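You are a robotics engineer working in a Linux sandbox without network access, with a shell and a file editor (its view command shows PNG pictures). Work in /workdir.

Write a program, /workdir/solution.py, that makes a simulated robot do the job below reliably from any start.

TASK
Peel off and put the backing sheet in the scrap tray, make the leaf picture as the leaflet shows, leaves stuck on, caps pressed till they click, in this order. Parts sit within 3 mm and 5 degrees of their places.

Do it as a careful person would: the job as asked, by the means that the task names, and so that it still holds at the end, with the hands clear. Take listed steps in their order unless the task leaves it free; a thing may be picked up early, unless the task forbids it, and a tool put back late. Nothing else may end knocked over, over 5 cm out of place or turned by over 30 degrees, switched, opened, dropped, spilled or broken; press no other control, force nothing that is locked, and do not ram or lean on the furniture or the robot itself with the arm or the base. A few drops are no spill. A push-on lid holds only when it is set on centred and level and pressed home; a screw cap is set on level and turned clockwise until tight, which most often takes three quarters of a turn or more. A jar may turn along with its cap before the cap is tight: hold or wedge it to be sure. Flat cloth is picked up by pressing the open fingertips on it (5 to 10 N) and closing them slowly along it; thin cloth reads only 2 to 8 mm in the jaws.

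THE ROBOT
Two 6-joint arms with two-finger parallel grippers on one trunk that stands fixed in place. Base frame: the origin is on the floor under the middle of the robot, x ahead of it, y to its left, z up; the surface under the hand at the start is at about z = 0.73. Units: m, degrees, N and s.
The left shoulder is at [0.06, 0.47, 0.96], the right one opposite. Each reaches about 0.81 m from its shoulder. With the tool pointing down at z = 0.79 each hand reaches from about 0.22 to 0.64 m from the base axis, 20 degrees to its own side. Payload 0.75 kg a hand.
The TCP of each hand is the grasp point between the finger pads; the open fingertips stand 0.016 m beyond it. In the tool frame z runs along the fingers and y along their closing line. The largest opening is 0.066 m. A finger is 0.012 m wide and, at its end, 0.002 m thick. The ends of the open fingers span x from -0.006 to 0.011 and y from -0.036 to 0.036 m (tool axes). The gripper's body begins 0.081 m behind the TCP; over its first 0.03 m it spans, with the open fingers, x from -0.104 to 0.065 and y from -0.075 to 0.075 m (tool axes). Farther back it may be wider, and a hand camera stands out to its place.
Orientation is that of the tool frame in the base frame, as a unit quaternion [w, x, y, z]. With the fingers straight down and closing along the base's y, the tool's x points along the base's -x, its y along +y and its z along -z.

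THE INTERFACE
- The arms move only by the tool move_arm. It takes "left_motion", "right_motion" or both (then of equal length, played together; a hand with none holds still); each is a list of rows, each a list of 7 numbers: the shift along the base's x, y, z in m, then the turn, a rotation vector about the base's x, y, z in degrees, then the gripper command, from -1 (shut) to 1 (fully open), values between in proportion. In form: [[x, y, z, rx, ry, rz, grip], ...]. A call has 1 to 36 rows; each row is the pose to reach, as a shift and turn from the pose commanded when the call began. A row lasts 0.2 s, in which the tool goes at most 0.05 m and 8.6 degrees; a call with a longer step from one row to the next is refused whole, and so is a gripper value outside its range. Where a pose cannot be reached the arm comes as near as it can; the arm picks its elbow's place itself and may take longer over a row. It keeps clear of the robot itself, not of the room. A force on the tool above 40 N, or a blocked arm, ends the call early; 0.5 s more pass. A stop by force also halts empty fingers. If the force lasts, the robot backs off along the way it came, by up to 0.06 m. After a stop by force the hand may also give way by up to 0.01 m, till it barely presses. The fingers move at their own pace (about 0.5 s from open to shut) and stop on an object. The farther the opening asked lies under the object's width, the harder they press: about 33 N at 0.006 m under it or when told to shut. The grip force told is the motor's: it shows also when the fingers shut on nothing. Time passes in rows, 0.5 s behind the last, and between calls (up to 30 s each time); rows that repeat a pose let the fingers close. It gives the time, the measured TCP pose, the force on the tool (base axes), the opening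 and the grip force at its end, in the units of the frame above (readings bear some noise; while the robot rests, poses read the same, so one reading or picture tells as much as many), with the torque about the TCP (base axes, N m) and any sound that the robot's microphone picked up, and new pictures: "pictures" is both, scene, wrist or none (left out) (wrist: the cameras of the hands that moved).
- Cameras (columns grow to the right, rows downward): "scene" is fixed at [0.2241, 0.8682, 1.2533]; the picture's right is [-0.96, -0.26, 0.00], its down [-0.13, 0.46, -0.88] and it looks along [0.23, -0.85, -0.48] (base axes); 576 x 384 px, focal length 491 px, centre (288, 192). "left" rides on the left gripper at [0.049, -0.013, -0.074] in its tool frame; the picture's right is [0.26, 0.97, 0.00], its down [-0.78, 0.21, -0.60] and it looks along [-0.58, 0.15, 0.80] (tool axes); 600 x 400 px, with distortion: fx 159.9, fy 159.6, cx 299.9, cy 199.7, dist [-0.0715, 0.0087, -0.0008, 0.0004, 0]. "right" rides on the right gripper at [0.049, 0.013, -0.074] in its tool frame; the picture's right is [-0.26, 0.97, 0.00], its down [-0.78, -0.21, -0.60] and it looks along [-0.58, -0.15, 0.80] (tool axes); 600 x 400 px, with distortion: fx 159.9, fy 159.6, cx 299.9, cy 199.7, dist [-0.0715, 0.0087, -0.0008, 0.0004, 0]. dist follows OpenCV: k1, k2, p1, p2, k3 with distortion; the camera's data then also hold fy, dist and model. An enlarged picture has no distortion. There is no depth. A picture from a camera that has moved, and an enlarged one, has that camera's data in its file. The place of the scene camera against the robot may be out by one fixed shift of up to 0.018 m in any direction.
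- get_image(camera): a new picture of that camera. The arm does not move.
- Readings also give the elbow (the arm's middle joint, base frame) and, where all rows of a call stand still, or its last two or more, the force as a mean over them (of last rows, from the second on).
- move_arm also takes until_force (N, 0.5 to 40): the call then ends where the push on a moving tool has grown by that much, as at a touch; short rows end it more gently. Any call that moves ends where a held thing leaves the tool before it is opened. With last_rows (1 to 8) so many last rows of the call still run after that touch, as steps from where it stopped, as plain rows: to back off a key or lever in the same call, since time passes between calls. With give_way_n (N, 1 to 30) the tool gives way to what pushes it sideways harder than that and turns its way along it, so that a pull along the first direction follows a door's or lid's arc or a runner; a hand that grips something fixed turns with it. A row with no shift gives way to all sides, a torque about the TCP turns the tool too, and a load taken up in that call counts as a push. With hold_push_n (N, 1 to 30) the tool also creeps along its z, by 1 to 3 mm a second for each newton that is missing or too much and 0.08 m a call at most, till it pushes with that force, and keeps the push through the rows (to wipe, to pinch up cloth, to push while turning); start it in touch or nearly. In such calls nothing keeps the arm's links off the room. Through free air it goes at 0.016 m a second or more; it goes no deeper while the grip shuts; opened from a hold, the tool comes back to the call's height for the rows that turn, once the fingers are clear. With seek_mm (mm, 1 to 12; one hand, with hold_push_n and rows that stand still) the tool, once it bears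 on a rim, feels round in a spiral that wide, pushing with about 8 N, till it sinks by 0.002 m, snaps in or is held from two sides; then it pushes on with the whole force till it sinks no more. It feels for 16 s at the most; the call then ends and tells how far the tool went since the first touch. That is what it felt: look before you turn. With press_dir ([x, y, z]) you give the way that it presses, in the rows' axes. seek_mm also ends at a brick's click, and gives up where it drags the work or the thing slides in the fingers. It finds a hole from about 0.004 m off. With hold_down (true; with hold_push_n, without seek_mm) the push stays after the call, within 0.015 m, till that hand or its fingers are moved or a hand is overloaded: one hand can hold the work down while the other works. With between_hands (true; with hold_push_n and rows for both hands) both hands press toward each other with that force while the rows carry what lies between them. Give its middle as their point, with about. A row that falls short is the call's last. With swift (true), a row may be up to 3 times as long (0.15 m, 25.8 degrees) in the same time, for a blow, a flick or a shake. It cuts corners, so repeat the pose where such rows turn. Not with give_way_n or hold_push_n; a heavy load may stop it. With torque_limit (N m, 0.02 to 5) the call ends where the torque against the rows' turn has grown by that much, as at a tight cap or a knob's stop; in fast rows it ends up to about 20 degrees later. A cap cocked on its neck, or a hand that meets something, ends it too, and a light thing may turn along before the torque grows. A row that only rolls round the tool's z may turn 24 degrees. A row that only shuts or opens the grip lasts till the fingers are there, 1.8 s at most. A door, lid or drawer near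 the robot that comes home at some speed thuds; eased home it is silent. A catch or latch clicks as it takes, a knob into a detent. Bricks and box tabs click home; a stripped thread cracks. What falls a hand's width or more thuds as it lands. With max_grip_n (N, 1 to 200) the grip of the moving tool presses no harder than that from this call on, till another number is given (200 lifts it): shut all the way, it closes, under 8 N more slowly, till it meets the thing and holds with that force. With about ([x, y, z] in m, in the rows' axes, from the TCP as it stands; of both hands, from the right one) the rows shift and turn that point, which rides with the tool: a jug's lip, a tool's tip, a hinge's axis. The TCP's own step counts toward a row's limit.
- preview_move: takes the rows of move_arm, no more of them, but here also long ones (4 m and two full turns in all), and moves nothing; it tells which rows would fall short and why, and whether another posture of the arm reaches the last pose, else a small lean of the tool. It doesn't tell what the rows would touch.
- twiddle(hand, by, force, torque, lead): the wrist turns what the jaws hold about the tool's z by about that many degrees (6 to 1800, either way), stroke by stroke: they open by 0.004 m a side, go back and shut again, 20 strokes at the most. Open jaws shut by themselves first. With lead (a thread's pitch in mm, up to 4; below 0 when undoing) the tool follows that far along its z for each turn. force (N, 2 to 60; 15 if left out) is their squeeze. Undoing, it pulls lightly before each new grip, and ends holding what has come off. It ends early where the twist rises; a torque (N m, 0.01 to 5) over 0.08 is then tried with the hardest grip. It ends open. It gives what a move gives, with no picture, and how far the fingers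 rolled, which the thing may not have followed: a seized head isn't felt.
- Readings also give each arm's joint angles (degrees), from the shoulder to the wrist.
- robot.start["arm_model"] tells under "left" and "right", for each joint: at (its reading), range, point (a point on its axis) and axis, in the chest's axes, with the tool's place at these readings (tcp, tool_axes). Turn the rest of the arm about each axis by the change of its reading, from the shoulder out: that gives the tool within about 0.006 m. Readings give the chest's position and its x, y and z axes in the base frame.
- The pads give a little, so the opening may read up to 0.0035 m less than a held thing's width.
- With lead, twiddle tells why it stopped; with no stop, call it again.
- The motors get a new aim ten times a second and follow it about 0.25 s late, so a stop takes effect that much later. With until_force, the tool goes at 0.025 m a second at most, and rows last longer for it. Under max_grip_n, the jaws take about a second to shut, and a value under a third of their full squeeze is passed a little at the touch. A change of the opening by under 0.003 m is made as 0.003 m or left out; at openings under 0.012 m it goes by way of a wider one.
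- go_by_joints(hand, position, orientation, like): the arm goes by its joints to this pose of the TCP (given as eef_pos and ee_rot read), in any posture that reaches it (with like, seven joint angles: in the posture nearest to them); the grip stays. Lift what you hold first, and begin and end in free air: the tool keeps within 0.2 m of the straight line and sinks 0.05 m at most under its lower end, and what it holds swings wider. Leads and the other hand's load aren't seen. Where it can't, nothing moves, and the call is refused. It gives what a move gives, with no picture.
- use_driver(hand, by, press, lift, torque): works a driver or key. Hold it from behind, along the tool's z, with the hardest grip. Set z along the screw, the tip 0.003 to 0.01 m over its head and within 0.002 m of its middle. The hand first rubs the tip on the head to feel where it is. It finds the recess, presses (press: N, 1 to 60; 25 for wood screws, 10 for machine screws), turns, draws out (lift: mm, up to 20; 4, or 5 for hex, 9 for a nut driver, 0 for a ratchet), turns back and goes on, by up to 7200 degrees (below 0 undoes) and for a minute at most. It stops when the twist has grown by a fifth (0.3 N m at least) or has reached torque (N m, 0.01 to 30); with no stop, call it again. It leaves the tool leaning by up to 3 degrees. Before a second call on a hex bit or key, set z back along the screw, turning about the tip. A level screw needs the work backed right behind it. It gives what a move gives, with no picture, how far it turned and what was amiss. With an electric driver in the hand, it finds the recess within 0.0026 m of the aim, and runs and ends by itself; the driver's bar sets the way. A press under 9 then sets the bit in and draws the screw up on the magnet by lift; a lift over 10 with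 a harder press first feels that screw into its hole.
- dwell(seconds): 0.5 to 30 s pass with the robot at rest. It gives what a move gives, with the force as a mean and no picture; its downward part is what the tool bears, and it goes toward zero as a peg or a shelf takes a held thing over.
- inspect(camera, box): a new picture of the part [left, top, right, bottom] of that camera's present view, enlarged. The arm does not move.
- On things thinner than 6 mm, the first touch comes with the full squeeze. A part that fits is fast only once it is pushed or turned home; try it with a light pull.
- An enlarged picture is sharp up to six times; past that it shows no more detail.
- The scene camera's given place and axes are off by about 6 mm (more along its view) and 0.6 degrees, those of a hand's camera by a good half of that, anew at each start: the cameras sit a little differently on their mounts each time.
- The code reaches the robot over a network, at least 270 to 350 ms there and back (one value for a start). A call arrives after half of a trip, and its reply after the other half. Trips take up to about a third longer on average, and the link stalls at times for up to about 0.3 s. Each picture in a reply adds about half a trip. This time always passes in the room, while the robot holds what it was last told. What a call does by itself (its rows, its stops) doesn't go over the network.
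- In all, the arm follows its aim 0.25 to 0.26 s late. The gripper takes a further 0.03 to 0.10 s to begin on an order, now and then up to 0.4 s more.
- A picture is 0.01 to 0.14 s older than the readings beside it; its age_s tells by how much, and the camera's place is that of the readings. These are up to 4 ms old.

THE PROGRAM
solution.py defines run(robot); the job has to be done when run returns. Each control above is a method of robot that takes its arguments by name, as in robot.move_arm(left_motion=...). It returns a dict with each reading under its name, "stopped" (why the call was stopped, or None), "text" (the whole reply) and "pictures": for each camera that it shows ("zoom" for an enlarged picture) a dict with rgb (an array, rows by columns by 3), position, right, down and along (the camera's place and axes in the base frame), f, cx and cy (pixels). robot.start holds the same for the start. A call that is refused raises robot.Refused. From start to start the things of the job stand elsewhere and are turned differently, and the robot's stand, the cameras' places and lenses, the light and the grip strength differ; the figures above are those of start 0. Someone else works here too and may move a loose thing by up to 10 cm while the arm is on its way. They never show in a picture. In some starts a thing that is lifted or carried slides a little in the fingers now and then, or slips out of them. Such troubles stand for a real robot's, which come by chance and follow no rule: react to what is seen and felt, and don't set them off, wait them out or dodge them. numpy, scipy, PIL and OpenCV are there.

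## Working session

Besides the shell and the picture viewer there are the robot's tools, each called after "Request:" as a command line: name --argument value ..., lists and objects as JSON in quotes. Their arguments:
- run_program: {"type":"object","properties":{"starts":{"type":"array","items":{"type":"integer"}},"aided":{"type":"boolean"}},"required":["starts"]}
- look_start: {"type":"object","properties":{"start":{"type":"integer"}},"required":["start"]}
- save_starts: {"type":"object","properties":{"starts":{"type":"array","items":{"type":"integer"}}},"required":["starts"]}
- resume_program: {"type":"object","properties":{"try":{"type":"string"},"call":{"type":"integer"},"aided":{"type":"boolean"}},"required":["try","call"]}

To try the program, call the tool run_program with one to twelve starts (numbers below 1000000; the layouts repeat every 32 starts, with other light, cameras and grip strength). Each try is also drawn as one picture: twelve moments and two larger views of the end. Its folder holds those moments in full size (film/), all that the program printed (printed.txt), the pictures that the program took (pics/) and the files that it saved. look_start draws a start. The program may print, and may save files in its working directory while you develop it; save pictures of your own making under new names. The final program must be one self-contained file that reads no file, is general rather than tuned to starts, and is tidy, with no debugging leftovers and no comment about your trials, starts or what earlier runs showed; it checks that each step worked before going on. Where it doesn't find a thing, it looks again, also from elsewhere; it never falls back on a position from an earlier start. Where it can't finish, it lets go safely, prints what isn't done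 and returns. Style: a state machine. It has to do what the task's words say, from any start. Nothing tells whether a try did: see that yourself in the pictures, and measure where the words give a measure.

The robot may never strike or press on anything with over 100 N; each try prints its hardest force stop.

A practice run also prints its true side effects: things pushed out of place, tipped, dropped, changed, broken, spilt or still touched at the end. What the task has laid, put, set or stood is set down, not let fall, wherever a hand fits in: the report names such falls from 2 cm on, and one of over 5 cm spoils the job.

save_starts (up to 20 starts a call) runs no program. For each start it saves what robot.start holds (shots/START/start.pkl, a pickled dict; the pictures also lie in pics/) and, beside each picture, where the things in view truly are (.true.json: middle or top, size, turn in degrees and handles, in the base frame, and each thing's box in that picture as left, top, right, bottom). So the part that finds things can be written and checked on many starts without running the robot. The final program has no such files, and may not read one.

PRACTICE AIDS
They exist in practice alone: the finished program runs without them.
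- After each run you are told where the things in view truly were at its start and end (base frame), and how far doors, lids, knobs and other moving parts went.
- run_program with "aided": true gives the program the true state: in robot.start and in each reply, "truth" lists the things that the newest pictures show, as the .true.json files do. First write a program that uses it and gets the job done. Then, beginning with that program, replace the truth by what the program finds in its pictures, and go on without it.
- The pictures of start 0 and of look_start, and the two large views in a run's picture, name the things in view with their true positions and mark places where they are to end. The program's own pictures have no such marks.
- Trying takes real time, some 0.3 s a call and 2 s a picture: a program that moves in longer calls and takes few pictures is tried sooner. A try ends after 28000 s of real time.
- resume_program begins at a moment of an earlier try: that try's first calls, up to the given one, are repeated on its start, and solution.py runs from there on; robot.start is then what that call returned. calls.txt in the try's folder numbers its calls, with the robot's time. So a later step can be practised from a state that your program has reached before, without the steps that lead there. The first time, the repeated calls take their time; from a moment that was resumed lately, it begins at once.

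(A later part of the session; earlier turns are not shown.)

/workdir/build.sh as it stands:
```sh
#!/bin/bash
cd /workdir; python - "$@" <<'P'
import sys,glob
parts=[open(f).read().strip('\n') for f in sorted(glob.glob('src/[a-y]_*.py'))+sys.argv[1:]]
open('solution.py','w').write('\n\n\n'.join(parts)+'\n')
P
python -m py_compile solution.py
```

Request:
run_program --starts '[180,181,182,184,185,186,187,190,191,197,198,199]' --aided false

```text
start 180: the program ran to its end; ended at 931 s after 693 calls; force stops 0; side effects: none; picture: runs/050_start180/film.png
truly, at the start (base frame, m): backing sheet middle [0.46, -0.028, 0.761], turned -90.0 degrees; scrap tray top [0.46, -0.273, 0.743], turned -90.0 degrees; inked leaf middle [0.29, 0.017, 0.75], turned -102.0 degrees; inked leaf middle [0.29, 0.107, 0.75], turned -75.0 degrees; inked leaf middle [0.29, -0.163, 0.75], turned -82.0 degrees; inked leaf middle [0.29, -0.073, 0.75], turned -110.0 degrees; window frame middle [0.46, 0.222, 0.743], turned -88.0 degrees; corner cap middle [0.309, 0.299, 0.745], turned 138.0 degrees; corner cap middle [0.208, -0.07, 0.736], turned 0.0 degrees; corner cap middle [0.252, -0.226, 0.745], turned 11.0 degrees; corner cap middle [0.294, -0.37, 0.745], turned 5.0 degrees; scrap tray middle [0.46, -0.273, 0.749], turned -90.0 degrees; picture work board middle [0.4, -0.028, 0.738], turned -90.0 degrees; foil panel middle [0.46, -0.028, 0.751], turned -90.0 degrees; leaf picture leaflet middle [0.716, -0.099, 0.863], turned -93.0 degrees
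truly, at the end (base frame, m): backing sheet middle [0.459, -0.273, 0.758], turned -90.0 degrees; scrap tray top [0.46, -0.273, 0.743], turned -90.0 degrees; inked leaf middle [0.502, 0.013, 0.749], turned -65.0 degrees; inked leaf middle [0.501, -0.069, 0.749], turned -114.0 degrees; inked leaf middle [0.419, 0.013, 0.749], turned -50.0 degrees; inked leaf middle [0.421, -0.07, 0.749], turned -125.0 degrees; window frame middle [0.461, -0.028, 0.75], turned -90.0 degrees; corner cap middle [0.543, 0.055, 0.76], turned -156.0 degrees; corner cap middle [0.377, 0.054, 0.76], turned -73.0 degrees; corner cap middle [0.544, -0.111, 0.76], turned -51.0 degrees; corner cap middle [0.378, -0.112, 0.76], turned 25.0 degrees; leaf pane middle [0.396, 0.458, 0.739], turned 0.0 degrees; leaf pane middle [0.394, 0.542, 0.739], turned -94.0 degrees; scrap tray middle [0.46, -0.273, 0.749], turned -90.0 degrees; leaf pane middle [0.502, 0.446, 0.739], turned 144.0 degrees; leaf pane middle [0.495, 0.524, 0.739], turned 38.0 degrees
Setback: the purple leaf doesn't show at its place
Setback: the cap isn't where it was
The leaf picture is finished.

start 181: the program ran to its end; ended at 1366 s after 1080 calls; force stops 0; side effects: none; picture: runs/050_start181/film.png
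truly, at the start (base frame, m): backing sheet middle [0.56, 0.022, 0.761], turned -90.0 degrees; scrap tray top [0.56, -0.223, 0.743], turned -90.0 degrees; inked leaf middle [0.39, 0.067, 0.75], turned -102.0 degrees; inked leaf middle [0.39, 0.157, 0.75], turned -75.0 degrees; inked leaf middle [0.39, -0.113, 0.75], turned -82.0 degrees; inked leaf middle [0.39, -0.023, 0.75], turned -110.0 degrees; window frame middle [0.56, 0.272, 0.743], turned -88.0 degrees; corner cap middle [0.406, 0.348, 0.745], turned 160.0 degrees; corner cap middle [0.332, 0.202, 0.745], turned -78.0 degrees; corner cap middle [0.343, -0.211, 0.745], turned 159.0 degrees; corner cap middle [0.436, -0.246, 0.745], turned -94.0 degrees; scrap tray middle [0.56, -0.223, 0.749], turned -90.0 degrees; picture work board middle [0.5, 0.022, 0.738], turned -90.0 degrees; foil panel middle [0.56, 0.022, 0.751], turned -90.0 degrees; leaf pane middle [0.496, 0.508, 0.739], turned 0.0 degrees
truly, at the end (base frame, m): backing sheet middle [0.557, -0.226, 0.758], turned -90.0 degrees; scrap tray top [0.56, -0.223, 0.743], turned -90.0 degrees; inked leaf middle [0.599, 0.064, 0.749], turned -64.0 degrees; inked leaf middle [0.601, -0.017, 0.749], turned -115.0 degrees; inked leaf middle [0.519, 0.063, 0.749], turned -50.0 degrees; inked leaf middle [0.518, -0.018, 0.749], turned -125.0 degrees; window frame middle [0.56, 0.022, 0.75], turned -90.0 degrees; corner cap middle [0.476, 0.104, 0.76], turned 140.0 degrees; corner cap middle [0.642, 0.106, 0.76], turned -151.0 degrees; corner cap middle [0.643, -0.06, 0.76], turned -127.0 degrees; corner cap middle [0.477, -0.062, 0.76], turned -64.0 degrees; leaf pane middle [0.602, 0.496, 0.739], turned 144.0 degrees; scrap tray middle [0.56, -0.223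, 0.749], turned -90.0 degrees
Setback: the green leaf lies off its place
Setback: the orange leaf lies off its place
Setback: the purple leaf lies off its place
Setback: the panel doesn't show where it was
Setback: the panel doesn't show where it was
The leaf picture is finished.

start 182: the program ran to its end; ended at 852 s after 528 calls; force stops 1, the hardest at 40 N; side effects: none; picture: runs/050_start182/film.png
truly, at the start (base frame, m): backing sheet middle [0.51, 0.122, 0.761], turned -90.0 degrees; scrap tray top [0.51, -0.123, 0.743], turned -90.0 degrees; inked leaf middle [0.34, 0.167, 0.75], turned -102.0 degrees; inked leaf middle [0.34, 0.257, 0.75], turned -75.0 degrees; inked leaf middle [0.34, -0.013, 0.75], turned -82.0 degrees; inked leaf middle [0.34, 0.077, 0.75], turned -110.0 degrees; window frame middle [0.51, 0.372, 0.743], turned -88.0 degrees; corner cap middle [0.296, 0.396, 0.745], turned -67.0 degrees; corner cap middle [0.262, 0.379, 0.736], turned 6.0 degrees; corner cap middle [0.384, -0.134, 0.745], turned -118.0 degrees; corner cap middle [0.365, -0.219, 0.745], turned 19.0 degrees; scrap tray middle [0.51, -0.123, 0.749], turned -90.0 degrees; picture work board middle [0.45, 0.122, 0.738], turned -90.0 degrees; foil panel middle [0.51, 0.122, 0.751], turned -90.0 degrees
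truly, at the end (base frame, m): backing sheet middle [0.482, 0.05, 0.758], turned -92.0 degrees; scrap tray top [0.484, 0.057, 0.743], turned -92.0 degrees; inked leaf middle [0.501, 0.126, 0.75], turned -64.0 degrees; inked leaf middle [0.335, 0.4, 0.75], turned -76.0 degrees; inked leaf middle [0.329, 0.13, 0.75], turned -83.0 degrees; inked leaf middle [0.331, 0.22, 0.75], turned -111.0 degrees; window frame middle [0.508, 0.512, 0.743], turned -89.0 degrees; corner cap middle [0.294, 0.541, 0.745], turned -68.0 degrees; corner cap middle [0.259, 0.381, 0.736], turned 16.0 degrees; corner cap middle [0.37, 0.009, 0.745], turned -120.0 degrees; corner cap middle [0.35, -0.076, 0.745], turned 18.0 degrees; picture work board middle [0.442, 0.264, 0.738], turned -91.0 degrees; foil panel middle [0.462, 0.252, 0.751], turned -92.0 degrees; leaf pane middle [0.449, 0.641, 0.739], turned -5.0 degrees; leaf pane middle [0.444, 0.692, 0.739], turned -94.0 degrees; leaf pane middle [0.554, 0.625, 0.739], turned 137.0 degrees
Setback: the right hand doesn't get where it should
Setback: the right arm was stopped: stopped in row 1 (right hand): the force on the tool passed its limit at 40 N (the readings are from after the stop); the commanded pose is now the measured one
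Setback: the tray doesn't show under the backing sheet
Setback: the right hand doesn't get where it should
Setback: the backing sheet lies otherwise than it seemed
Setback: the red leaf isn't where it was
Setback: the panel doesn't show where it was
Setback: the panel doesn't show where it was
Setback: the panel doesn't show where it was
Setback: the left camera doesn't find the mat
Setback: the left camera doesn't find the mat
Setback: the right camera doesn't find the mat
Setback: the right camera doesn't find the mat
Setback: the right camera doesn't find the mat
Setback: the left camera doesn't find the mat
Setback: the right camera doesn't find the mat
Setback: the right camera doesn't find the mat
Setback: the right camera doesn't find the mat
Setback: the right camera doesn't find the mat
Setback: the right camera doesn't find the mat
Setback: the right camera doesn't find the mat
Not done: red leaf, green leaf, orange leaf, purple leaf, frame, cap, cap, cap, cap.

start 184: the program ran to its end; ended at 1155 s after 865 calls; force stops 0; side effects: none; picture: runs/050_start184/film.png
truly, at the start (base frame, m): backing sheet middle [0.51, -0.078, 0.761], turned -90.0 degrees; scrap tray top [0.51, -0.323, 0.743], turned -90.0 degrees; inked leaf middle [0.34, -0.033, 0.75], turned -102.0 degrees; inked leaf middle [0.34, 0.057, 0.75], turned -75.0 degrees; inked leaf middle [0.34, -0.213, 0.75], turned -82.0 degrees; inked leaf middle [0.34, -0.123, 0.75], turned -110.0 degrees; window frame middle [0.51, 0.172, 0.743], turned -88.0 degrees; corner cap middle [0.262, 0.019, 0.736], turned 79.0 degrees; corner cap middle [0.33, 0.163, 0.745], turned -56.0 degrees; corner cap middle [0.381, -0.278, 0.745], turned -22.0 degrees; corner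 cap middle [0.296, -0.403, 0.745], turned 19.0 degrees; scrap tray middle [0.51, -0.323, 0.749], turned -90.0 degrees; picture work board middle [0.45, -0.078, 0.738], turned -90.0 degrees; foil panel middle [0.51, -0.078, 0.751], turned -90.0 degrees; leaf picture leaflet middle [0.751, -0.099, 0.863], turned -93.0 degrees
truly, at the end (base frame, m): backing sheet middle [0.509, -0.324, 0.758], turned -90.0 degrees; scrap tray top [0.51, -0.323, 0.743], turned -90.0 degrees; inked leaf middle [0.55, -0.038, 0.749], turned -65.0 degrees; inked leaf middle [0.551, -0.12, 0.749], turned -115.0 degrees; inked leaf middle [0.469, -0.037, 0.749], turned -50.0 degrees; inked leaf middle [0.469, -0.12, 0.749], turned -125.0 degrees; window frame middle [0.511, -0.079, 0.75], turned -90.0 degrees; corner cap middle [0.427, 0.005, 0.76], turned 108.0 degrees; corner cap middle [0.593, 0.004, 0.76], turned -146.0 degrees; corner cap middle [0.426, -0.161, 0.76], turned -4.0 degrees; corner cap middle [0.592, -0.162, 0.76], turned 127.0 degrees; leaf pane middle [0.446, 0.408, 0.739], turned 0.0 degrees; leaf pane middle [0.444, 0.492, 0.739], turned -94.0 degrees; scrap tray middle [0.51, -0.323, 0.749], turned -90.0 degrees; leaf pane middle [0.552, 0.396, 0.739], turned 144.0 degrees; leaf frame middle [0.56, 0.658, 0.736], turned -90.0 degrees
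Setback: the panel doesn't show where it was
Setback: the cap isn't where it was
Setback: the panel doesn't show where it was
The leaf picture is finished.

start 185: the program ran to its end; ended at 1075 s after 775 calls; force stops 0; side effects: none; picture: runs/050_start185/film.png
truly, at the start (base frame, m): backing sheet middle [0.56, -0.078, 0.761], turned -90.0 degrees; scrap tray top [0.56, -0.323, 0.743], turned -90.0 degrees; inked leaf middle [0.39, -0.033, 0.75], turned -102.0 degrees; inked leaf middle [0.39, 0.057, 0.75], turned -75.0 degrees; inked leaf middle [0.39, -0.213, 0.75], turned -82.0 degrees; inked leaf middle [0.39, -0.123, 0.75], turned -110.0 degrees; window frame middle [0.56, 0.172, 0.743], turned -88.0 degrees; corner cap middle [0.36, 0.154, 0.745], turned -3.0 degrees; corner cap middle [0.414, 0.183, 0.745], turned 13.0 degrees; corner cap middle [0.354, -0.422, 0.745], turned 17.0 degrees; corner cap middle [0.428, -0.408, 0.745], turned -2.0 degrees; scrap tray middle [0.56, -0.323, 0.749], turned -90.0 degrees; picture work board middle [0.5, -0.078, 0.738], turned -90.0 degrees; foil panel middle [0.56, -0.078, 0.751], turned -90.0 degrees
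truly, at the end (base frame, m): backing sheet middle [0.559, -0.325, 0.758], turned -90.0 degrees; scrap tray top [0.56, -0.323, 0.743], turned -90.0 degrees; inked leaf middle [0.599, -0.036, 0.749], turned -64.0 degrees; inked leaf middle [0.601, -0.118, 0.749], turned -115.0 degrees; inked leaf middle [0.519, -0.036, 0.749], turned -50.0 degrees; inked leaf middle [0.52, -0.118, 0.749], turned -125.0 degrees; window frame middle [0.56, -0.078, 0.75], turned -90.0 degrees; corner cap middle [0.643, 0.005, 0.76], turned -95.0 degrees; corner cap middle [0.477, 0.006, 0.76], turned 10.0 degrees; corner cap middle [0.477, -0.16, 0.76], turned 54.0 degrees; corner cap middle [0.643, -0.161, 0.76], turned 110.0 degrees; leaf pane middle [0.496, 0.408, 0.739], turned 0.0 degrees; leaf pane middle [0.494, 0.492, 0.739], turned -94.0 degrees; leaf pane middle [0.595, 0.474, 0.739], turned 38.0 degrees; leaf pane middle [0.602, 0.396, 0.739], turned 144.0 degrees; scrap tray middle [0.56, -0.323, 0.749], turned -90.0 degrees
Setback: the red leaf lies off its place
Setback: the left arm was stopped: stopped in row 1 (left hand): the held thing left the tool; the commanded pose is now the measured one
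The leaf picture is finished.

start 186: the program ran to its end; ended at 867 s after 664 calls; force stops 0; side effects: none; picture: runs/050_start186/film.png
truly, at the start (base frame, m): backing sheet middle [0.51, 0.072, 0.761], turned -90.0 degrees; scrap tray top [0.51, -0.173, 0.743], turned -90.0 degrees; inked leaf middle [0.34, 0.117, 0.75], turned -102.0 degrees; inked leaf middle [0.34, 0.207, 0.75], turned -75.0 degrees; inked leaf middle [0.34, -0.063, 0.75], turned -82.0 degrees; inked leaf middle [0.34, 0.027, 0.75], turned -110.0 degrees; window frame middle [0.51, 0.322, 0.743], turned -88.0 degrees; corner cap middle [0.318, 0.443, 0.736], turned 139.0 degrees; corner cap middle [0.3, 0.286, 0.745], turned -114.0 degrees; corner cap middle [0.385, -0.223, 0.745], turned 114.0 degrees; corner cap middle [0.279, -0.208, 0.745], turned 124.0 degrees; scrap tray middle [0.51, -0.173, 0.749], turned -90.0 degrees; picture work board middle [0.45, 0.072, 0.738], turned -90.0 degrees; foil panel middle [0.51, 0.072, 0.751], turned -90.0 degrees
truly, at the end (base frame, m): backing sheet middle [0.506, -0.177, 0.758], turned -90.0 degrees; scrap tray top [0.51, -0.173, 0.743], turned -90.0 degrees; inked leaf middle [0.55, 0.113, 0.749], turned -65.0 degrees; inked leaf middle [0.55, 0.031, 0.749], turned -115.0 degrees; inked leaf middle [0.468, 0.113, 0.749], turned -51.0 degrees; inked leaf middle [0.468, 0.032, 0.749], turned -125.0 degrees; window frame middle [0.509, 0.071, 0.75], turned -90.0 degrees; corner cap middle [0.593, 0.155, 0.76], turned -159.0 degrees; corner cap middle [0.427, 0.155, 0.76], turned -119.0 degrees; corner cap middle [0.592, -0.011, 0.76], turned -155.0 degrees; corner cap middle [0.426, -0.011, 0.76],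 turned 96.0 degrees; leaf pane middle [0.446, 0.558, 0.739], turned 0.0 degrees; leaf pane middle [0.444, 0.642, 0.739], turned -94.0 degrees; leaf pane middle [0.552, 0.546, 0.739], turned 144.0 degrees; leaf pane middle [0.545, 0.624, 0.739], turned 38.0 degrees; scrap tray middle [0.51, -0.173, 0.749], turned -90.0 degrees
The leaf picture is finished.

start 187: the program ran to its end; ended at 971 s after 727 calls; force stops 0; side effects: none; picture: runs/050_start187/film.png
truly, at the start (base frame, m): backing sheet middle [0.51, 0.022, 0.761], turned -90.0 degrees; scrap tray top [0.51, -0.223, 0.743], turned -90.0 degrees; inked leaf middle [0.34, 0.067, 0.75], turned -102.0 degrees; inked leaf middle [0.34, 0.157, 0.75], turned -75.0 degrees; inked leaf middle [0.34, -0.113, 0.75], turned -82.0 degrees; inked leaf middle [0.34, -0.023, 0.75], turned -110.0 degrees; window frame middle [0.51, 0.272, 0.743], turned -88.0 degrees; corner cap middle [0.32, 0.336, 0.745], turned 103.0 degrees; corner cap middle [0.382, 0.256, 0.745], turned -157.0 degrees; corner cap middle [0.261, 0.1, 0.736], turned 32.0 degrees; corner cap middle [0.334, -0.332, 0.745], turned 153.0 degrees; scrap tray middle [0.51, -0.223, 0.749], turned -90.0 degrees; picture work board middle [0.45, 0.022, 0.738], turned -90.0 degrees; foil panel middle [0.51, 0.022, 0.751], turned -90.0 degrees
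truly, at the end (base frame, m): backing sheet middle [0.509, -0.224, 0.758], turned -90.0 degrees; scrap tray top [0.51, -0.223, 0.743], turned -90.0 degrees; inked leaf middle [0.551, 0.063, 0.749], turned -65.0 degrees; inked leaf middle [0.55, -0.019, 0.749], turned -115.0 degrees; inked leaf middle [0.468, 0.063, 0.749], turned -51.0 degrees; inked leaf middle [0.469, -0.02, 0.749], turned -125.0 degrees; window frame middle [0.51, 0.023, 0.75], turned -90.0 degrees; corner cap middle [0.427, 0.105, 0.76], turned 90.0 degrees; corner cap middle [0.593, 0.105, 0.76], turned 161.0 degrees; corner cap middle [0.593, -0.061, 0.76], turned 130.0 degrees; corner cap middle [0.427, -0.061, 0.76], turned 160.0 degrees; leaf pane middle [0.446, 0.508, 0.739], turned 0.0 degrees; scrap tray middle [0.51, -0.223, 0.749], turned -90.0 degrees; leaf pane middle [0.551, 0.497, 0.739], turned 144.0 degrees; leaf pane middle [0.545, 0.574, 0.739], turned 38.0 degrees
Setback: the purple leaf lies off its place
The leaf picture is finished.

start 190: the program ran to its end; ended at 1046 s after 787 calls; force stops 0; side effects: none; picture: runs/050_start190/film.png
truly, at the start (base frame, m): backing sheet middle [0.51, -0.028, 0.761], turned -90.0 degrees; scrap tray top [0.51, -0.273, 0.743], turned -90.0 degrees; inked leaf middle [0.34, 0.017, 0.75], turned -102.0 degrees; inked leaf middle [0.34, 0.107, 0.75], turned -75.0 degrees; inked leaf middle [0.34, -0.163, 0.75], turned -82.0 degrees; inked leaf middle [0.34, -0.073, 0.75], turned -110.0 degrees; window frame middle [0.51, 0.222, 0.743], turned -88.0 degrees; corner cap middle [0.291, 0.224, 0.745], turned 15.0 degrees; corner cap middle [0.261, 0.174, 0.736], turned -99.0 degrees; corner cap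 middle [0.33, -0.361, 0.745], turned 47.0 degrees; corner cap middle [0.382, -0.311, 0.745], turned 0.0 degrees; picture work board middle [0.45, -0.028, 0.738], turned -90.0 degrees; scrap tray middle [0.51, -0.273, 0.749], turned -90.0 degrees; foil panel middle [0.51, -0.028, 0.751], turned -90.0 degrees
truly, at the end (base frame, m): backing sheet middle [0.507, -0.276, 0.758], turned -90.0 degrees; scrap tray top [0.51, -0.273, 0.743], turned -90.0 degrees; inked leaf middle [0.551, 0.012, 0.749], turned -65.0 degrees; inked leaf middle [0.551, -0.07, 0.749], turned -114.0 degrees; inked leaf middle [0.47, 0.01, 0.749], turned -50.0 degrees; inked leaf middle [0.469, -0.07, 0.749], turned -124.0 degrees; window frame middle [0.511, -0.029, 0.75], turned -90.0 degrees; corner cap middle [0.594, 0.054, 0.76], turned -65.0 degrees; corner cap middle [0.428, 0.053, 0.76], turned -110.0 degrees; corner cap middle [0.428, -0.113, 0.76], turned 77.0 degrees; corner cap middle [0.594, -0.112, 0.76], turned 100.0 degrees; scrap tray middle [0.51, -0.273, 0.749], turned -90.0 degrees
Setback: the orange leaf lies off its place
The leaf picture is finished.

start 191: the program ran to its end; ended at 929 s after 649 calls; force stops 0; side effects: none; picture: runs/050_start191/film.png
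truly, at the start (base frame, m): backing sheet middle [0.51, 0.022, 0.761], turned -90.0 degrees; scrap tray top [0.51, -0.223, 0.743], turned -90.0 degrees; inked leaf middle [0.34, 0.067, 0.75], turned -102.0 degrees; inked leaf middle [0.34, 0.157, 0.75], turned -75.0 degrees; inked leaf middle [0.34, -0.113, 0.75], turned -82.0 degrees; inked leaf middle [0.34, -0.023, 0.75], turned -110.0 degrees; window frame middle [0.51, 0.272, 0.743], turned -88.0 degrees; corner cap middle [0.349, 0.361, 0.745], turned 97.0 degrees; corner cap middle [0.296, 0.262, 0.745], turned -166.0 degrees; corner cap middle [0.302, -0.3, 0.745], turned 167.0 degrees; corner cap middle [0.359, -0.294, 0.745], turned 73.0 degrees; scrap tray middle [0.51, -0.223, 0.749], turned -90.0 degrees; picture work board middle [0.45, 0.022, 0.738], turned -90.0 degrees; foil panel middle [0.51, 0.022, 0.751], turned -90.0 degrees
truly, at the end (base frame, m): backing sheet middle [0.509, -0.224, 0.758], turned -90.0 degrees; scrap tray top [0.51, -0.223, 0.743], turned -90.0 degrees; inked leaf middle [0.55, 0.062, 0.749], turned -66.0 degrees; inked leaf middle [0.549, -0.018, 0.749], turned -116.0 degrees; inked leaf middle [0.47, 0.064, 0.749], turned -51.0 degrees; inked leaf middle [0.468, -0.017, 0.749], turned -126.0 degrees; window frame middle [0.511, 0.022, 0.75], turned -91.0 degrees; corner cap middle [0.594, 0.105, 0.76], turned 137.0 degrees; corner cap middle [0.428, 0.107, 0.76], turned -166.0 degrees; corner cap middle [0.426, -0.059, 0.76], turned 96.0 degrees; corner cap middle [0.592, -0.061, 0.76], turned 162.0 degrees; leaf pane middle [0.444, 0.592, 0.739], turned -94.0 degrees; leaf pane middle [0.552, 0.496, 0.739], turned 144.0 degrees; leaf pane middle [0.545, 0.574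, 0.739], turned 38.0 degrees; scrap tray middle [0.51, -0.223, 0.749], turned -90.0 degrees
The leaf picture is finished.

start 197: the program ran to its end; ended at 946 s after 691 calls; force stops 0; side effects: none; picture: runs/050_start197/film.png
truly, at the start (base frame, m): backing sheet middle [0.51, 0.022, 0.761], turned -90.0 degrees; scrap tray top [0.51, -0.223, 0.743], turned -90.0 degrees; inked leaf middle [0.34, 0.067, 0.75], turned -102.0 degrees; inked leaf middle [0.34, 0.157, 0.75], turned -75.0 degrees; inked leaf middle [0.34, -0.113, 0.75], turned -82.0 degrees; inked leaf middle [0.34, -0.023, 0.75], turned -110.0 degrees; window frame middle [0.51, 0.272, 0.743], turned -88.0 degrees; corner cap middle [0.315, 0.363, 0.745], turned -166.0 degrees; corner cap middle [0.279, 0.134, 0.745], turned 58.0 degrees; corner cap middle [0.289, -0.213, 0.745], turned 159.0 degrees; corner cap middle [0.286, -0.334, 0.745], turned 2.0 degrees; picture work board middle [0.45, 0.022, 0.738], turned -90.0 degrees; scrap tray middle [0.51, -0.223, 0.749], turned -90.0 degrees; foil panel middle [0.51, 0.022, 0.751], turned -90.0 degrees; leaf pane middle [0.446, 0.508, 0.739], turned 0.0 degrees
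truly, at the end (base frame, m): backing sheet middle [0.509, -0.225, 0.758], turned -90.0 degrees; scrap tray top [0.51, -0.223, 0.743], turned -90.0 degrees; inked leaf middle [0.551, 0.063, 0.749], turned -65.0 degrees; inked leaf middle [0.551, -0.018, 0.749], turned -116.0 degrees; inked leaf middle [0.47, 0.063, 0.749], turned -51.0 degrees; inked leaf middle [0.469, -0.017, 0.749], turned -126.0 degrees; window frame middle [0.511, 0.022, 0.75], turned -90.0 degrees; corner cap middle [0.594, 0.104, 0.76], turned 112.0 degrees; corner cap middle [0.428, 0.106, 0.76], turned 58.0 degrees; corner cap middle [0.427, -0.06, 0.76], turned 167.0 degrees; corner cap middle [0.593, -0.062, 0.76], turned 90.0 degrees; leaf pane middle [0.446, 0.508, 0.739], turned 0.0 degrees; leaf pane middle [0.444, 0.592, 0.739], turned -94.0 degrees; leaf pane middle [0.552, 0.496, 0.739], turned 144.0 degrees; leaf pane middle [0.545, 0.574, 0.739], turned 38.0 degrees; scrap tray middle [0.51, -0.223, 0.749], turned -90.0 degrees
The leaf picture is finished.

start 198: the program ran to its end; ended at 1112 s after 828 calls; force stops 0; side effects: none; picture: runs/050_start198/film.png
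truly, at the start (base frame, m): backing sheet middle [0.51, 0.022, 0.761], turned -90.0 degrees; scrap tray top [0.51, -0.223, 0.743], turned -90.0 degrees; inked leaf middle [0.34, 0.067, 0.75], turned -102.0 degrees; inked leaf middle [0.34, 0.157, 0.75], turned -75.0 degrees; inked leaf middle [0.34, -0.113, 0.75], turned -82.0 degrees; inked leaf middle [0.34, -0.023, 0.75], turned -110.0 degrees; window frame middle [0.51, 0.272, 0.743], turned -88.0 degrees; corner cap middle [0.334, 0.213, 0.745], turned -77.0 degrees; corner cap middle [0.261, 0.114, 0.737], turned 83.0 degrees; corner cap middle [0.262, -0.044, 0.736], turned 180.0 degrees; corner cap middle [0.287, -0.221, 0.745], turned 76.0 degrees; picture work board middle [0.45, 0.022, 0.738], turned -90.0 degrees; foil panel middle [0.51, 0.022, 0.751], turned -90.0 degrees; scrap tray middle [0.51, -0.223, 0.749], turned -90.0 degrees
truly, at the end (base frame, m): backing sheet middle [0.508, -0.225, 0.758], turned -90.0 degrees; scrap tray top [0.51, -0.223, 0.743], turned -90.0 degrees; inked leaf middle [0.552, 0.063, 0.749], turned -65.0 degrees; inked leaf middle [0.551, -0.018, 0.749], turned -115.0 degrees; inked leaf middle [0.47, 0.064, 0.749], turned -51.0 degrees; inked leaf middle [0.47, -0.018, 0.749], turned -125.0 degrees; window frame middle [0.511, 0.022, 0.75], turned -90.0 degrees; corner cap middle [0.429, 0.106, 0.76], turned -72.0 degrees; corner cap middle [0.595, 0.106, 0.76], turned 19.0 degrees; corner cap middle [0.595, -0.06, 0.76], turned 82.0 degrees; corner cap middle [0.429, -0.06, 0.76], turned 38.0 degrees; leaf pane middle [0.446, 0.508, 0.739], turned 0.0 degrees; leaf pane middle [0.444, 0.592, 0.739], turned -94.0 degrees; leaf pane middle [0.552, 0.496, 0.739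], turned 144.0 degrees; leaf pane middle [0.545, 0.574, 0.739], turned 38.0 degrees; scrap tray middle [0.51, -0.223, 0.749], turned -90.0 degrees
The leaf picture is finished.

start 199: the program ran to its end; ended at 1004 s after 688 calls; force stops 0; side effects: none; picture: runs/050_start199/film.png
truly, at the start (base frame, m): backing sheet middle [0.51, 0.022, 0.761], turned -90.0 degrees; scrap tray top [0.51, -0.223, 0.743], turned -90.0 degrees; inked leaf middle [0.34, 0.067, 0.75], turned -102.0 degrees; inked leaf middle [0.34, 0.157, 0.75], turned -75.0 degrees; inked leaf middle [0.34, -0.113, 0.75], turned -82.0 degrees; inked leaf middle [0.34, -0.023, 0.75], turned -110.0 degrees; window frame middle [0.51, 0.272, 0.743], turned -88.0 degrees; corner cap middle [0.315, 0.395, 0.736], turned -39.0 degrees; corner cap middle [0.334, 0.357, 0.745], turned -173.0 degrees; corner cap middle [0.304, -0.311, 0.745], turned -128.0 degrees; corner cap middle [0.305, -0.232, 0.745], turned 47.0 degrees; scrap tray middle [0.51, -0.223, 0.749], turned -90.0 degrees; picture work board middle [0.45, 0.022, 0.738], turned -90.0 degrees; foil panel middle [0.51, 0.022, 0.751], turned -90.0 degrees; leaf picture leaflet middle [0.774, -0.061, 0.863], turned -97.0 degrees
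truly, at the end (base frame, m): backing sheet middle [0.508, -0.225, 0.758], turned -90.0 degrees; scrap tray top [0.51, -0.223, 0.743], turned -90.0 degrees; inked leaf middle [0.51, 0.095, 0.749], turned -66.0 degrees; inked leaf middle [0.506, 0.014, 0.749], turned -117.0 degrees; inked leaf middle [0.427, 0.098, 0.749], turned -52.0 degrees; inked leaf middle [0.425, 0.016, 0.749], turned -127.0 degrees; window frame middle [0.467, 0.057, 0.75], turned -92.0 degrees; corner cap middle [0.552, 0.136, 0.76], turned -163.0 degrees; corner cap middle [0.386, 0.141, 0.76], turned 163.0 degrees; corner cap middle [0.381, -0.025, 0.76], turned 159.0 degrees; corner cap middle [0.547, -0.03, 0.76], turned 137.0 degrees; leaf pane middle [0.446, 0.508, 0.739], turned 0.0 degrees; leaf pane middle [0.552, 0.496, 0.739], turned 144.0 degrees; scrap tray middle [0.51, -0.223, 0.749], turned -90.0 degrees; leaf pane middle [0.545, 0.574, 0.739], turned 38.0 degrees
Setback: the left arm was stopped: stopped in row 4 (left hand): the held thing left the tool; the commanded pose is now the measured one
Setback: the frame isn't under the fingers
Setback: the frame isn't under the fingers
Setback: the frame isn't under the fingers
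Setback: the frame isn't under the fingers
The leaf picture is finished.
```

View /workdir/runs/050_start182/film.png

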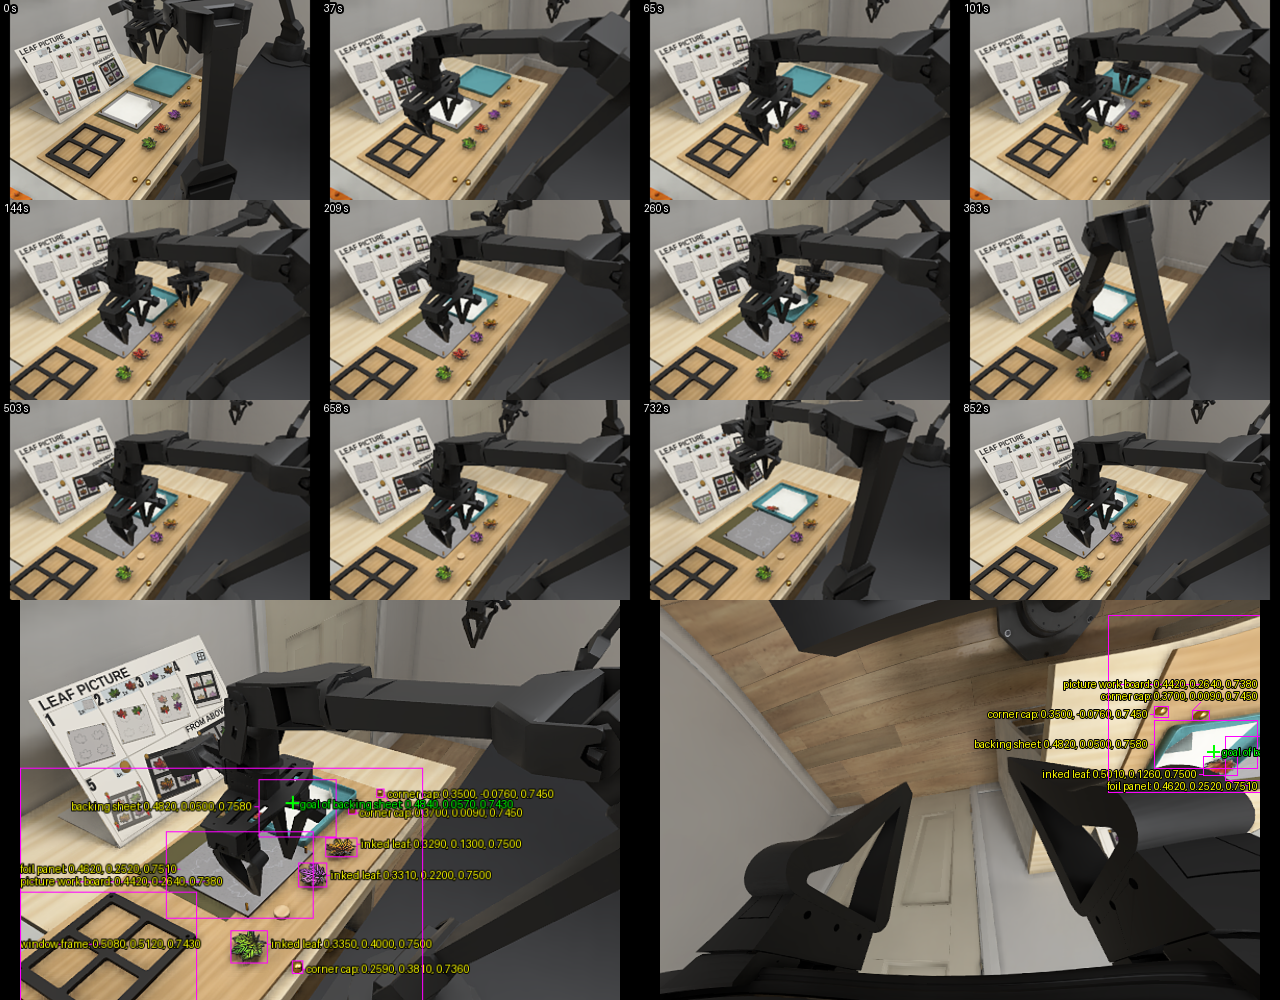

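```bash
cd /workdir; ls runs/050_start182 runs/050_start182/film; ls runs/050_start182/pics | head -50; sed -n 1,110p runs/050_start182/calls.txt | cut -c1-200
```

```text
runs/050_start182:
calls.txt
film
film.png
pics
printed.txt
solution.py

runs/050_start182/film:
00_0s.png
01_37s.png
02_65s.png
03_101s.png
04_144s.png
05_209s.png
06_260s.png
07_363s.png
08_503s.png
09_658s.png
10_732s.png
11_852s.png
000_left.json
000_left.png
000_right.json
000_right.png
000_scene.json
000_scene.png
004_right.json
004_right.png
005_zoom.json
005_zoom.png
008_right.json
008_right.png
009_right.json
009_right.png
010_zoom.json
010_zoom.png
013_right.json
013_right.png
014_zoom.json
014_zoom.png
015_zoom.json
015_zoom.png
016_zoom.json
016_zoom.png
019_right.json
019_right.png
020_zoom.json
020_zoom.png
021_zoom.json
021_zoom.png
023_zoom.json
023_zoom.png
024_zoom.json
024_zoom.png
025_zoom.json
025_zoom.png
026_zoom.json
026_zoom.png
027_zoom.json
027_zoom.png
031_left.json
031_left.png
032_zoom.json
032_zoom.png
035_left.json
035_left.png
036_zoom.json
036_zoom.png
038_left.json
038_left.png
1 2.7 s move_arm
2 6.1 s move_arm
3 7.2 s move_arm
4 7.7 s inspect
5 11.4 s move_arm
6 12.4 s move_arm
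7 13.9 s move_arm
8 14.4 s inspect
9 17.4 s move_arm
10 18.5 s move_arm
11 18.9 s inspect
12 21.8 s inspect
13 23.1 s inspect
14 26.1 s move_arm
15 27.1 s move_arm
16 27.6 s inspect
17 29.6 s inspect
18 30.3 s inspect
19 31.1 s inspect
20 31.8 s inspect
21 32.6 s inspect
22 33.4 s inspect
23 37.0 s move_arm
24 40.3 s move_arm
25 41.4 s move_arm
26 41.9 s inspect
27 45.6 s move_arm
28 46.7 s move_arm
29 47.2 s inspect
30 50.0 s move_arm
31 51.0 s move_arm
32 51.5 s inspect
33 53.0 s inspect
34 56.9 s move_arm
35 58.0 s move_arm
36 58.5 s inspect
37 59.2 s inspect
38 60.0 s inspect
39 60.8 s inspect
40 61.6 s inspect
41 64.6 s move_arm
42 69.6 s move_arm
43 70.9 s move_arm
44 72.0 s move_arm
45 72.5 s inspect
46 74.4 s move_arm
47 75.4 s move_arm
48 76.5 s move_arm
49 77.1 s inspect
50 79.0 s move_arm
51 80.1 s move_arm
52 81.1 s move_arm
53 81.7 s inspect
54 83.3 s move_arm
55 84.4 s move_arm
56 85.6 s move_arm
57 88.5 s move_arm
58 89.7 s move_arm
59 91.0 s move_arm
60 93.1 s move_arm
61 94.2 s move_arm
62 97.8 s move_arm
63 101.2 s move_arm
64 102.4 s move_arm
65 103.5 s move_arm
66 104.0 s inspect
67 106.0 s move_arm
68 107.1 s move_arm
69 108.2 s move_arm
70 109.2 s move_arm
71 110.2 s move_arm
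72 111.5 s move_arm
73 112.0 s inspect
74 113.8 s move_arm
75 114.8 s move_arm
76 115.9 s move_arm
77 116.4 s inspect
78 118.1 s move_arm
79 119.7 s move_arm
80 121.9 s move_arm
81 123.9 s move_arm
82 125.0 s move_arm
83 126.8 s move_arm
84 127.8 s move_arm
85 128.9 s move_arm
86 130.1 s move_arm
87 131.6 s move_arm
88 133.8 s move_arm
89 136.0 s move_arm
90 137.9 s move_arm
91 139.2 s move_arm
92 140.6 s move_arm
93 142.1 s move_arm
94 144.4 s move_arm
95 150.2 s move_arm
96 151.5 s move_arm
97 155.1 s move_arm
98 156.2 s move_arm
99 156.7 s inspect
100 161.6 s move_arm
101 166.7 s move_arm
102 167.9 s move_arm
103 168.9 s move_arm
104 169.5 s inspect
105 172.1 s move_arm
106 173.2 s move_arm
107 173.7 s inspect
108 175.8 s move_arm
109 176.8 s move_arm
110 177.9 s move_arm
```

```bash
cd /workdir; ./build.sh dbg.py; cat dbg.py; cat lg.sh; cat vv.py
```

```text
# ======== dev helpers
import pickle, time, traceback, builtins
np.set_printoptions(precision=1, suppress=True, linewidth=220)
G = dict(job=None, n=0, calls=0, truth={})
def pr(*a): builtins.print(*a, file=open('out.txt', 'a'))
def print(*a): builtins.print(*a); pr('!!', *a)
def tw(x): return np.r_[x[:3] * 1e3, x[3:] / DEG]
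def things(r):
    T = r.get('truth') or []; return T.get('things', T) if isinstance(T, dict) else T
_call0 = Link.call
def _call1(self, control, **a):
    r = _call0(self, control, **a); G['calls'] += 1; G['t'] = r.get('time_s', G.get('t'))
    extra = [l[:200] for l in r['text'].split('\n') if l.startswith(('heard', 'stopped')) or 'out of reach' in l]
    if extra: pr('   REPLY', G['calls'], G['t'], extra)
    if things(r): G['truth'] = things(r)
    return r
Link.call = _call1
def keep(view, bodies):
    G['n'] += 1
    d = dict(rgb=cv2.imencode('.jpg', view.colour[..., :3].astype(np.uint8), [1, 97, cv2.IMWRITE_JPEG_SAMPLING_FACTOR, cv2.IMWRITE_JPEG_SAMPLING_FACTOR_444])[1], focal=view.focal, centre=view.centre, dist=view.dist, p=view.pose.p, R=view.pose.R, hidden=cv2.imencode('.png', view.hidden)[1].ravel(),
             bodies=[(b.name, b.pose.p, b.pose.R, b.base is not None) for b in bodies])
    pickle.dump((G['n'] - 1, d, [b.edges_in(view, bodies).points.astype(np.float32) for b in bodies]), open('views.pkl', 'ab'))
    return G['n'] - 1
_look0 = Scene.look
def _look1(self, hand, *a):
    p0 = hand.pose; views = _look0(self, hand, *a); B = self.known + ([hand.held] if hand.held else [])
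    if hand.held: hand.held.pose = hand.pose @ hand.hold
    for v in views: n = keep(v, B)
    pr('      look', n, hand.side[0], tw(hand.pose - p0), ' '.join('%s%.2f/%d' % (b.name[:3], b.match, b.in_sight) for b in B if b.in_sight > 25 or b is hand.held or b.name == 'pin' and b.in_sight), ('H%s' % tw(hand.hold - G['hold'])) if hand.held and 'hold' in G else '')
    return views
Scene.look = _look1
def rel(S, pose): p = S.mat.pose.inverse() @ pose; return '%s y%.0f l%.0f' % ((p.p * 1e3).round(), p.yaw / DEG, p.lean / DEG)
_find0 = Scene.find
def _find1(self, hand, part, *a):
    t0 = time.time(); ok = _find0(self, hand, part, *a)
    pr('    find' if ok else '      nofind', part.name, ('%.2f/%d %s' % (part.match, part.in_sight, rel(self, part.pose))) if ok else '', '%.1fs' % (time.time() - t0))
    return ok
Scene.find = _find1
_fit0 = fit_edges
def fit_edges(views, bodies, *a, **k):
    r = _fit0(views, bodies, *a, **k)
    if bodies and type(bodies[0]) is Body: G['cal'] = (views[0], bodies[0])
    return r
_cal0 = Hand.calibrate
def _cal1(self):
    m0 = self.mount; ok = _cal0(self); pr('    calib %.2f' % G['cal'][1].match, keep(G['cal'][0], []), tw(self.mount - self._read_pose().inverse() @ self.wide.told)); return ok
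Hand.calibrate = _cal1
def logged(cls, name, fmt=lambda *a: ''):
    f0 = getattr(cls, name)
    def f1(self, *a, **k):
        pr(('' if cls is Job else '  ') + name.upper(), 'c%d' % G['calls'], 't%s' % G.get('t'), fmt(self, *a)); return f0(self, *a, **k)
    setattr(cls, name, f1)
for n in ('survey', 'peel', 'lay_leaf', 'lay_frame', 'press_cap', 'centre_panel', 'check'): logged(Job, n)
def wfmt(w, part, way):
    t = way.start @ way.tool; g = (way.goal or way.start) @ way.tool
    return '%s %s cost %.2f tilt %.0f>%.0f head %.0f>%.0f to %s' % (part.name, way.hand.side, way.cost, tilt_of(t) / DEG, tilt_of(g) / DEG, heading_of(t) / DEG, heading_of(g) / DEG, rel(w.scene, way.goal or way.start))
logged(Worker, 'reach_for', wfmt); logged(Worker, 'back_off')
_slide0 = Worker.drag
def _slide1(self, handle, goal, **k):
    G['dragging'] = goal
    try: _slide0(self, handle, goal, **k)
    finally: G['dragging'] = G['loud'] = None
    pr('  SLID', tw(self.scene.panel.pose - goal), now('foil'))
_open0 = Hand.open_to
def _open1(self, gap):
    S = G['job'].scene; d = G.get('dragging') and (gap == 0 or self.opening == 0); p0 = self.pose
    if d: pr('      before fingers', gap, 'believed', tw(S.panel.pose - G['dragging']), 'hand', p0.p * 1e3, now('foil'))
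    _open0(self, gap)
    if d: pr('      after fingers', tw(self.pose - p0), self.gap, now('foil'))
Hand.open_to = _open1
Worker.drag = _slide1
_pick0 = Worker.pick
def _pick1(self, part, way):
    _pick0(self, part, way); G['hold'] = self.hand.hold; pr('    picked gap', self.hand.gap, tw(self.hand.hold - way.tool.inverse()))
Worker.pick = _pick1
_sink0 = Worker._sink
def _sink1(self, goal, *a):
    h = self.hand; m0 = -h.miss(goal, h.hold.p); c = G['calls']; ok = _sink0(self, goal, *a); pr('    sink', G['calls'] - c, tw(m0), tw(-h.miss(goal, h.hold.p))); return ok
Worker._sink = _sink1
_press0 = Hand.press
def _press1(self, goal, point, force):
    r = _press0(self, goal, point, force); pr('     press', force, tw(-self.miss(goal, point)), self.reading('contact_force')); return r
Hand.press = _press1
def now(*names):
    if not things(G['robot'].start): return ''
    r = G['job'].worker.link.call('get_image', camera='scene')
    return ' '.join('%s%s/%.0f/%d' % (t['name'][:4], (np.array(t['centre']) * 1e3), t['yaw'] + 90, t['tilt']) for t in things(r) if 'centre' in t and any(n in t['name'] for n in names))
_mis0 = Job.misplacement
def _mis1(self, part):
    m = _mis0(self, part); place = self.scene.panel.pose @ part.place; pr('    placed', part.name, '%.2f' % m, tw(part.nearest_to(place) - place)[[0, 1, 5]]); return m
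Job.misplacement = _mis1
_nudge0 = Hand.nudge
def _nudge1(self, goal, point, weights, trust=0.35):
    j0, s0 = self.joints, self.sag; r = _nudge0(self, goal, point, weights, trust)
    line = '        nudge miss %s want %s got %s sag %s F %s' % (tw(self.miss(goal, point)), np.round((self.aim - s0 - j0) / DEG * 10), np.round((self.joints - j0) / DEG * 10), np.round(self.sag / DEG * 10), self.reading('contact_force'))
    G.setdefault('nudges', []).append(line)
    if G.get('loud'): pr(line)
    return r
Hand.nudge = _nudge1
_settle0 = Hand.settle
def _settle1(self, goal, point=FINGER_TIP, *a, **k):
    G['nudges'] = ['        start %s joints %s' % (tw(self.miss(goal, point)), self.joints / DEG)]
    try: return _settle0(self, goal, point, *a, **k)
    finally:
        if len(G['nudges']) > 12: pr('      SLOW settle\n' + '\n'.join(G['nudges']))
Hand.settle = _settle1
class Saver(pickle.Pickler):
    def persistent_id(self, o):
        if o is G['robot']: return 'ROBOT'
        if isinstance(o, type) and globals().get(o.__name__) is o and o.__module__ == Job.__module__: return o.__name__
        if isinstance(o, State): return 'State.' + o.name
        if isinstance(o, np.ndarray) and o.size > 200000: return 'NONE'
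class Loader(pickle.Unpickler):
    def persistent_load(self, name): return G['robot'] if name == 'ROBOT' else None if name == 'NONE' else eval(name)
def saving(name):
    f0 = getattr(Job, name)
    def f1(self):
        import gzip
        with gzip.open('state_%04d.pkl' % G['calls'], 'wb', 1) as f: Saver(f).dump(self)
        return f0(self)
    setattr(Job, name, f1)
for n in ('peel', 'lay_leaf', 'lay_frame', 'press_cap', 'centre_panel'): saving(n)
def run(robot):
    G['robot'] = robot; t0 = time.time()
    if globals().get('RESUME'):
        import gzip
        job = Loader(gzip.open('/workdir/runs/%s/state_%04d.pkl' % RESUME)).load(); G['calls'] = RESUME[1]
        for h in job.worker.hands: h.mount = getattr(h.mount, 'pose', h.mount)
        job.faults = []; job.scene.failed_reaches = getattr(job.scene, 'failed_reaches', []); pr('resumed', job.worker.link.readings['time_s'], robot.start['time_s']); job.worker.link.readings.update(robot.start)
    else: job = Job(robot)
    G['job'] = job
    try: job.run()
    except Exception: pr(traceback.format_exc())
    pr('END t', G.get('t'), 'calls', G['calls'], 'real %.0f' % (time.time() - t0), 'cpu %.0f' % time.process_time())
#!/bin/bash
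grep -v -E " look |nofind" runs/$1/out.txt | cut -c1-${2:-190}
import sys
from lab import *
run=sorted(glob.glob('runs/'+sys.argv[1]))[0]; R=records(run)
idx=eval('np.r_[%s]'%sys.argv[2])
sheet([drawn(loadview(R[i]),'h' in sys.argv[3:],'n' not in sys.argv[3:]) for i in idx if i<len(R)],3 if len(idx) not in (2,4) else 2,scale=.75 if len(idx)>6 else 1)
```

Request:
run_program --starts '[182,199]' --aided false

```text
start 182: the program ran to its end; ended at 868 s after 632 calls; force stops 0; side effects: none; picture: runs/051_start182/film.png
truly, at the start (base frame, m): backing sheet middle [0.51, 0.122, 0.761], turned -90.0 degrees; scrap tray top [0.51, -0.123, 0.743], turned -90.0 degrees; inked leaf middle [0.34, 0.167, 0.75], turned -102.0 degrees; inked leaf middle [0.34, 0.257, 0.75], turned -75.0 degrees; inked leaf middle [0.34, -0.013, 0.75], turned -82.0 degrees; inked leaf middle [0.34, 0.077, 0.75], turned -110.0 degrees; window frame middle [0.51, 0.372, 0.743], turned -88.0 degrees; corner cap middle [0.296, 0.396, 0.745], turned -67.0 degrees; corner cap middle [0.262, 0.379, 0.736], turned 6.0 degrees; corner cap middle [0.384, -0.134, 0.745], turned -118.0 degrees; corner cap middle [0.365, -0.219, 0.745], turned 19.0 degrees; scrap tray middle [0.51, -0.123, 0.749], turned -90.0 degrees; picture work board middle [0.45, 0.122, 0.738], turned -90.0 degrees; foil panel middle [0.51, 0.122, 0.751], turned -90.0 degrees
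truly, at the end (base frame, m): backing sheet middle [0.508, -0.125, 0.758], turned -90.0 degrees; scrap tray top [0.51, -0.123, 0.743], turned -90.0 degrees; inked leaf middle [0.55, 0.162, 0.749], turned -65.0 degrees; inked leaf middle [0.551, 0.082, 0.749], turned -114.0 degrees; inked leaf middle [0.468, 0.162, 0.749], turned -50.0 degrees; inked leaf middle [0.47, 0.081, 0.749], turned -124.0 degrees; window frame middle [0.511, 0.122, 0.75], turned -90.0 degrees; corner cap middle [0.592, 0.205, 0.76], turned -171.0 degrees; corner cap middle [0.426, 0.204, 0.76], turned 2.0 degrees; corner cap middle [0.594, 0.039, 0.76], turned -40.0 degrees; corner cap middle [0.428, 0.038, 0.76], turned 5.0 degrees; leaf pane middle [0.446, 0.608, 0.739], turned 0.0 degrees; leaf pane middle [0.444, 0.692, 0.739], turned -94.0 degrees; leaf pane middle [0.552, 0.596, 0.739], turned 144.0 degrees; picture work board middle [0.45, 0.122, 0.738], turned -90.0 degrees
Setback: the left arm was stopped: stopped in row 5 (left hand): the held thing left the tool; the commanded pose is now the measured one
The leaf picture is finished.

start 199: the program ran to its end; ended at 1026 s after 714 calls; force stops 0; side effects: none; picture: runs/051_start199/film.png
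truly, at the start (base frame, m): backing sheet middle [0.51, 0.022, 0.761], turned -90.0 degrees; scrap tray top [0.51, -0.223, 0.743], turned -90.0 degrees; inked leaf middle [0.34, 0.067, 0.75], turned -102.0 degrees; inked leaf middle [0.34, 0.157, 0.75], turned -75.0 degrees; inked leaf middle [0.34, -0.113, 0.75], turned -82.0 degrees; inked leaf middle [0.34, -0.023, 0.75], turned -110.0 degrees; window frame middle [0.51, 0.272, 0.743], turned -88.0 degrees; corner cap middle [0.315, 0.395, 0.736], turned -39.0 degrees; corner cap middle [0.334, 0.357, 0.745], turned -173.0 degrees; corner cap middle [0.304, -0.311, 0.745], turned -128.0 degrees; corner cap middle [0.305, -0.232, 0.745], turned 47.0 degrees; scrap tray middle [0.51, -0.223, 0.749], turned -90.0 degrees; picture work board middle [0.45, 0.022, 0.738], turned -90.0 degrees; foil panel middle [0.51, 0.022, 0.751], turned -90.0 degrees; leaf picture leaflet middle [0.774, -0.061, 0.863], turned -97.0 degrees
truly, at the end (base frame, m): backing sheet middle [0.508, -0.225, 0.758], turned -90.0 degrees; scrap tray top [0.51, -0.223, 0.743], turned -90.0 degrees; inked leaf middle [0.552, 0.062, 0.749], turned -65.0 degrees; inked leaf middle [0.55, -0.02, 0.749], turned -116.0 degrees; inked leaf middle [0.468, 0.063, 0.749], turned -51.0 degrees; inked leaf middle [0.47, -0.02, 0.749], turned -125.0 degrees; window frame middle [0.511, 0.021, 0.75], turned -90.0 degrees; corner cap middle [0.594, 0.104, 0.76], turned 11.0 degrees; corner cap middle [0.428, 0.105, 0.76], turned 176.0 degrees; corner cap middle [0.427, -0.061, 0.76], turned 161.0 degrees; corner cap middle [0.593, -0.062, 0.76], turned 137.0 degrees; scrap tray middle [0.51, -0.223, 0.749], turned -90.0 degrees
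Setback: the red leaf lies off its place
Setback: the left arm was stopped: stopped in row 3 (left hand): the held thing left the tool; the commanded pose is now the measured one
The leaf picture is finished.
```

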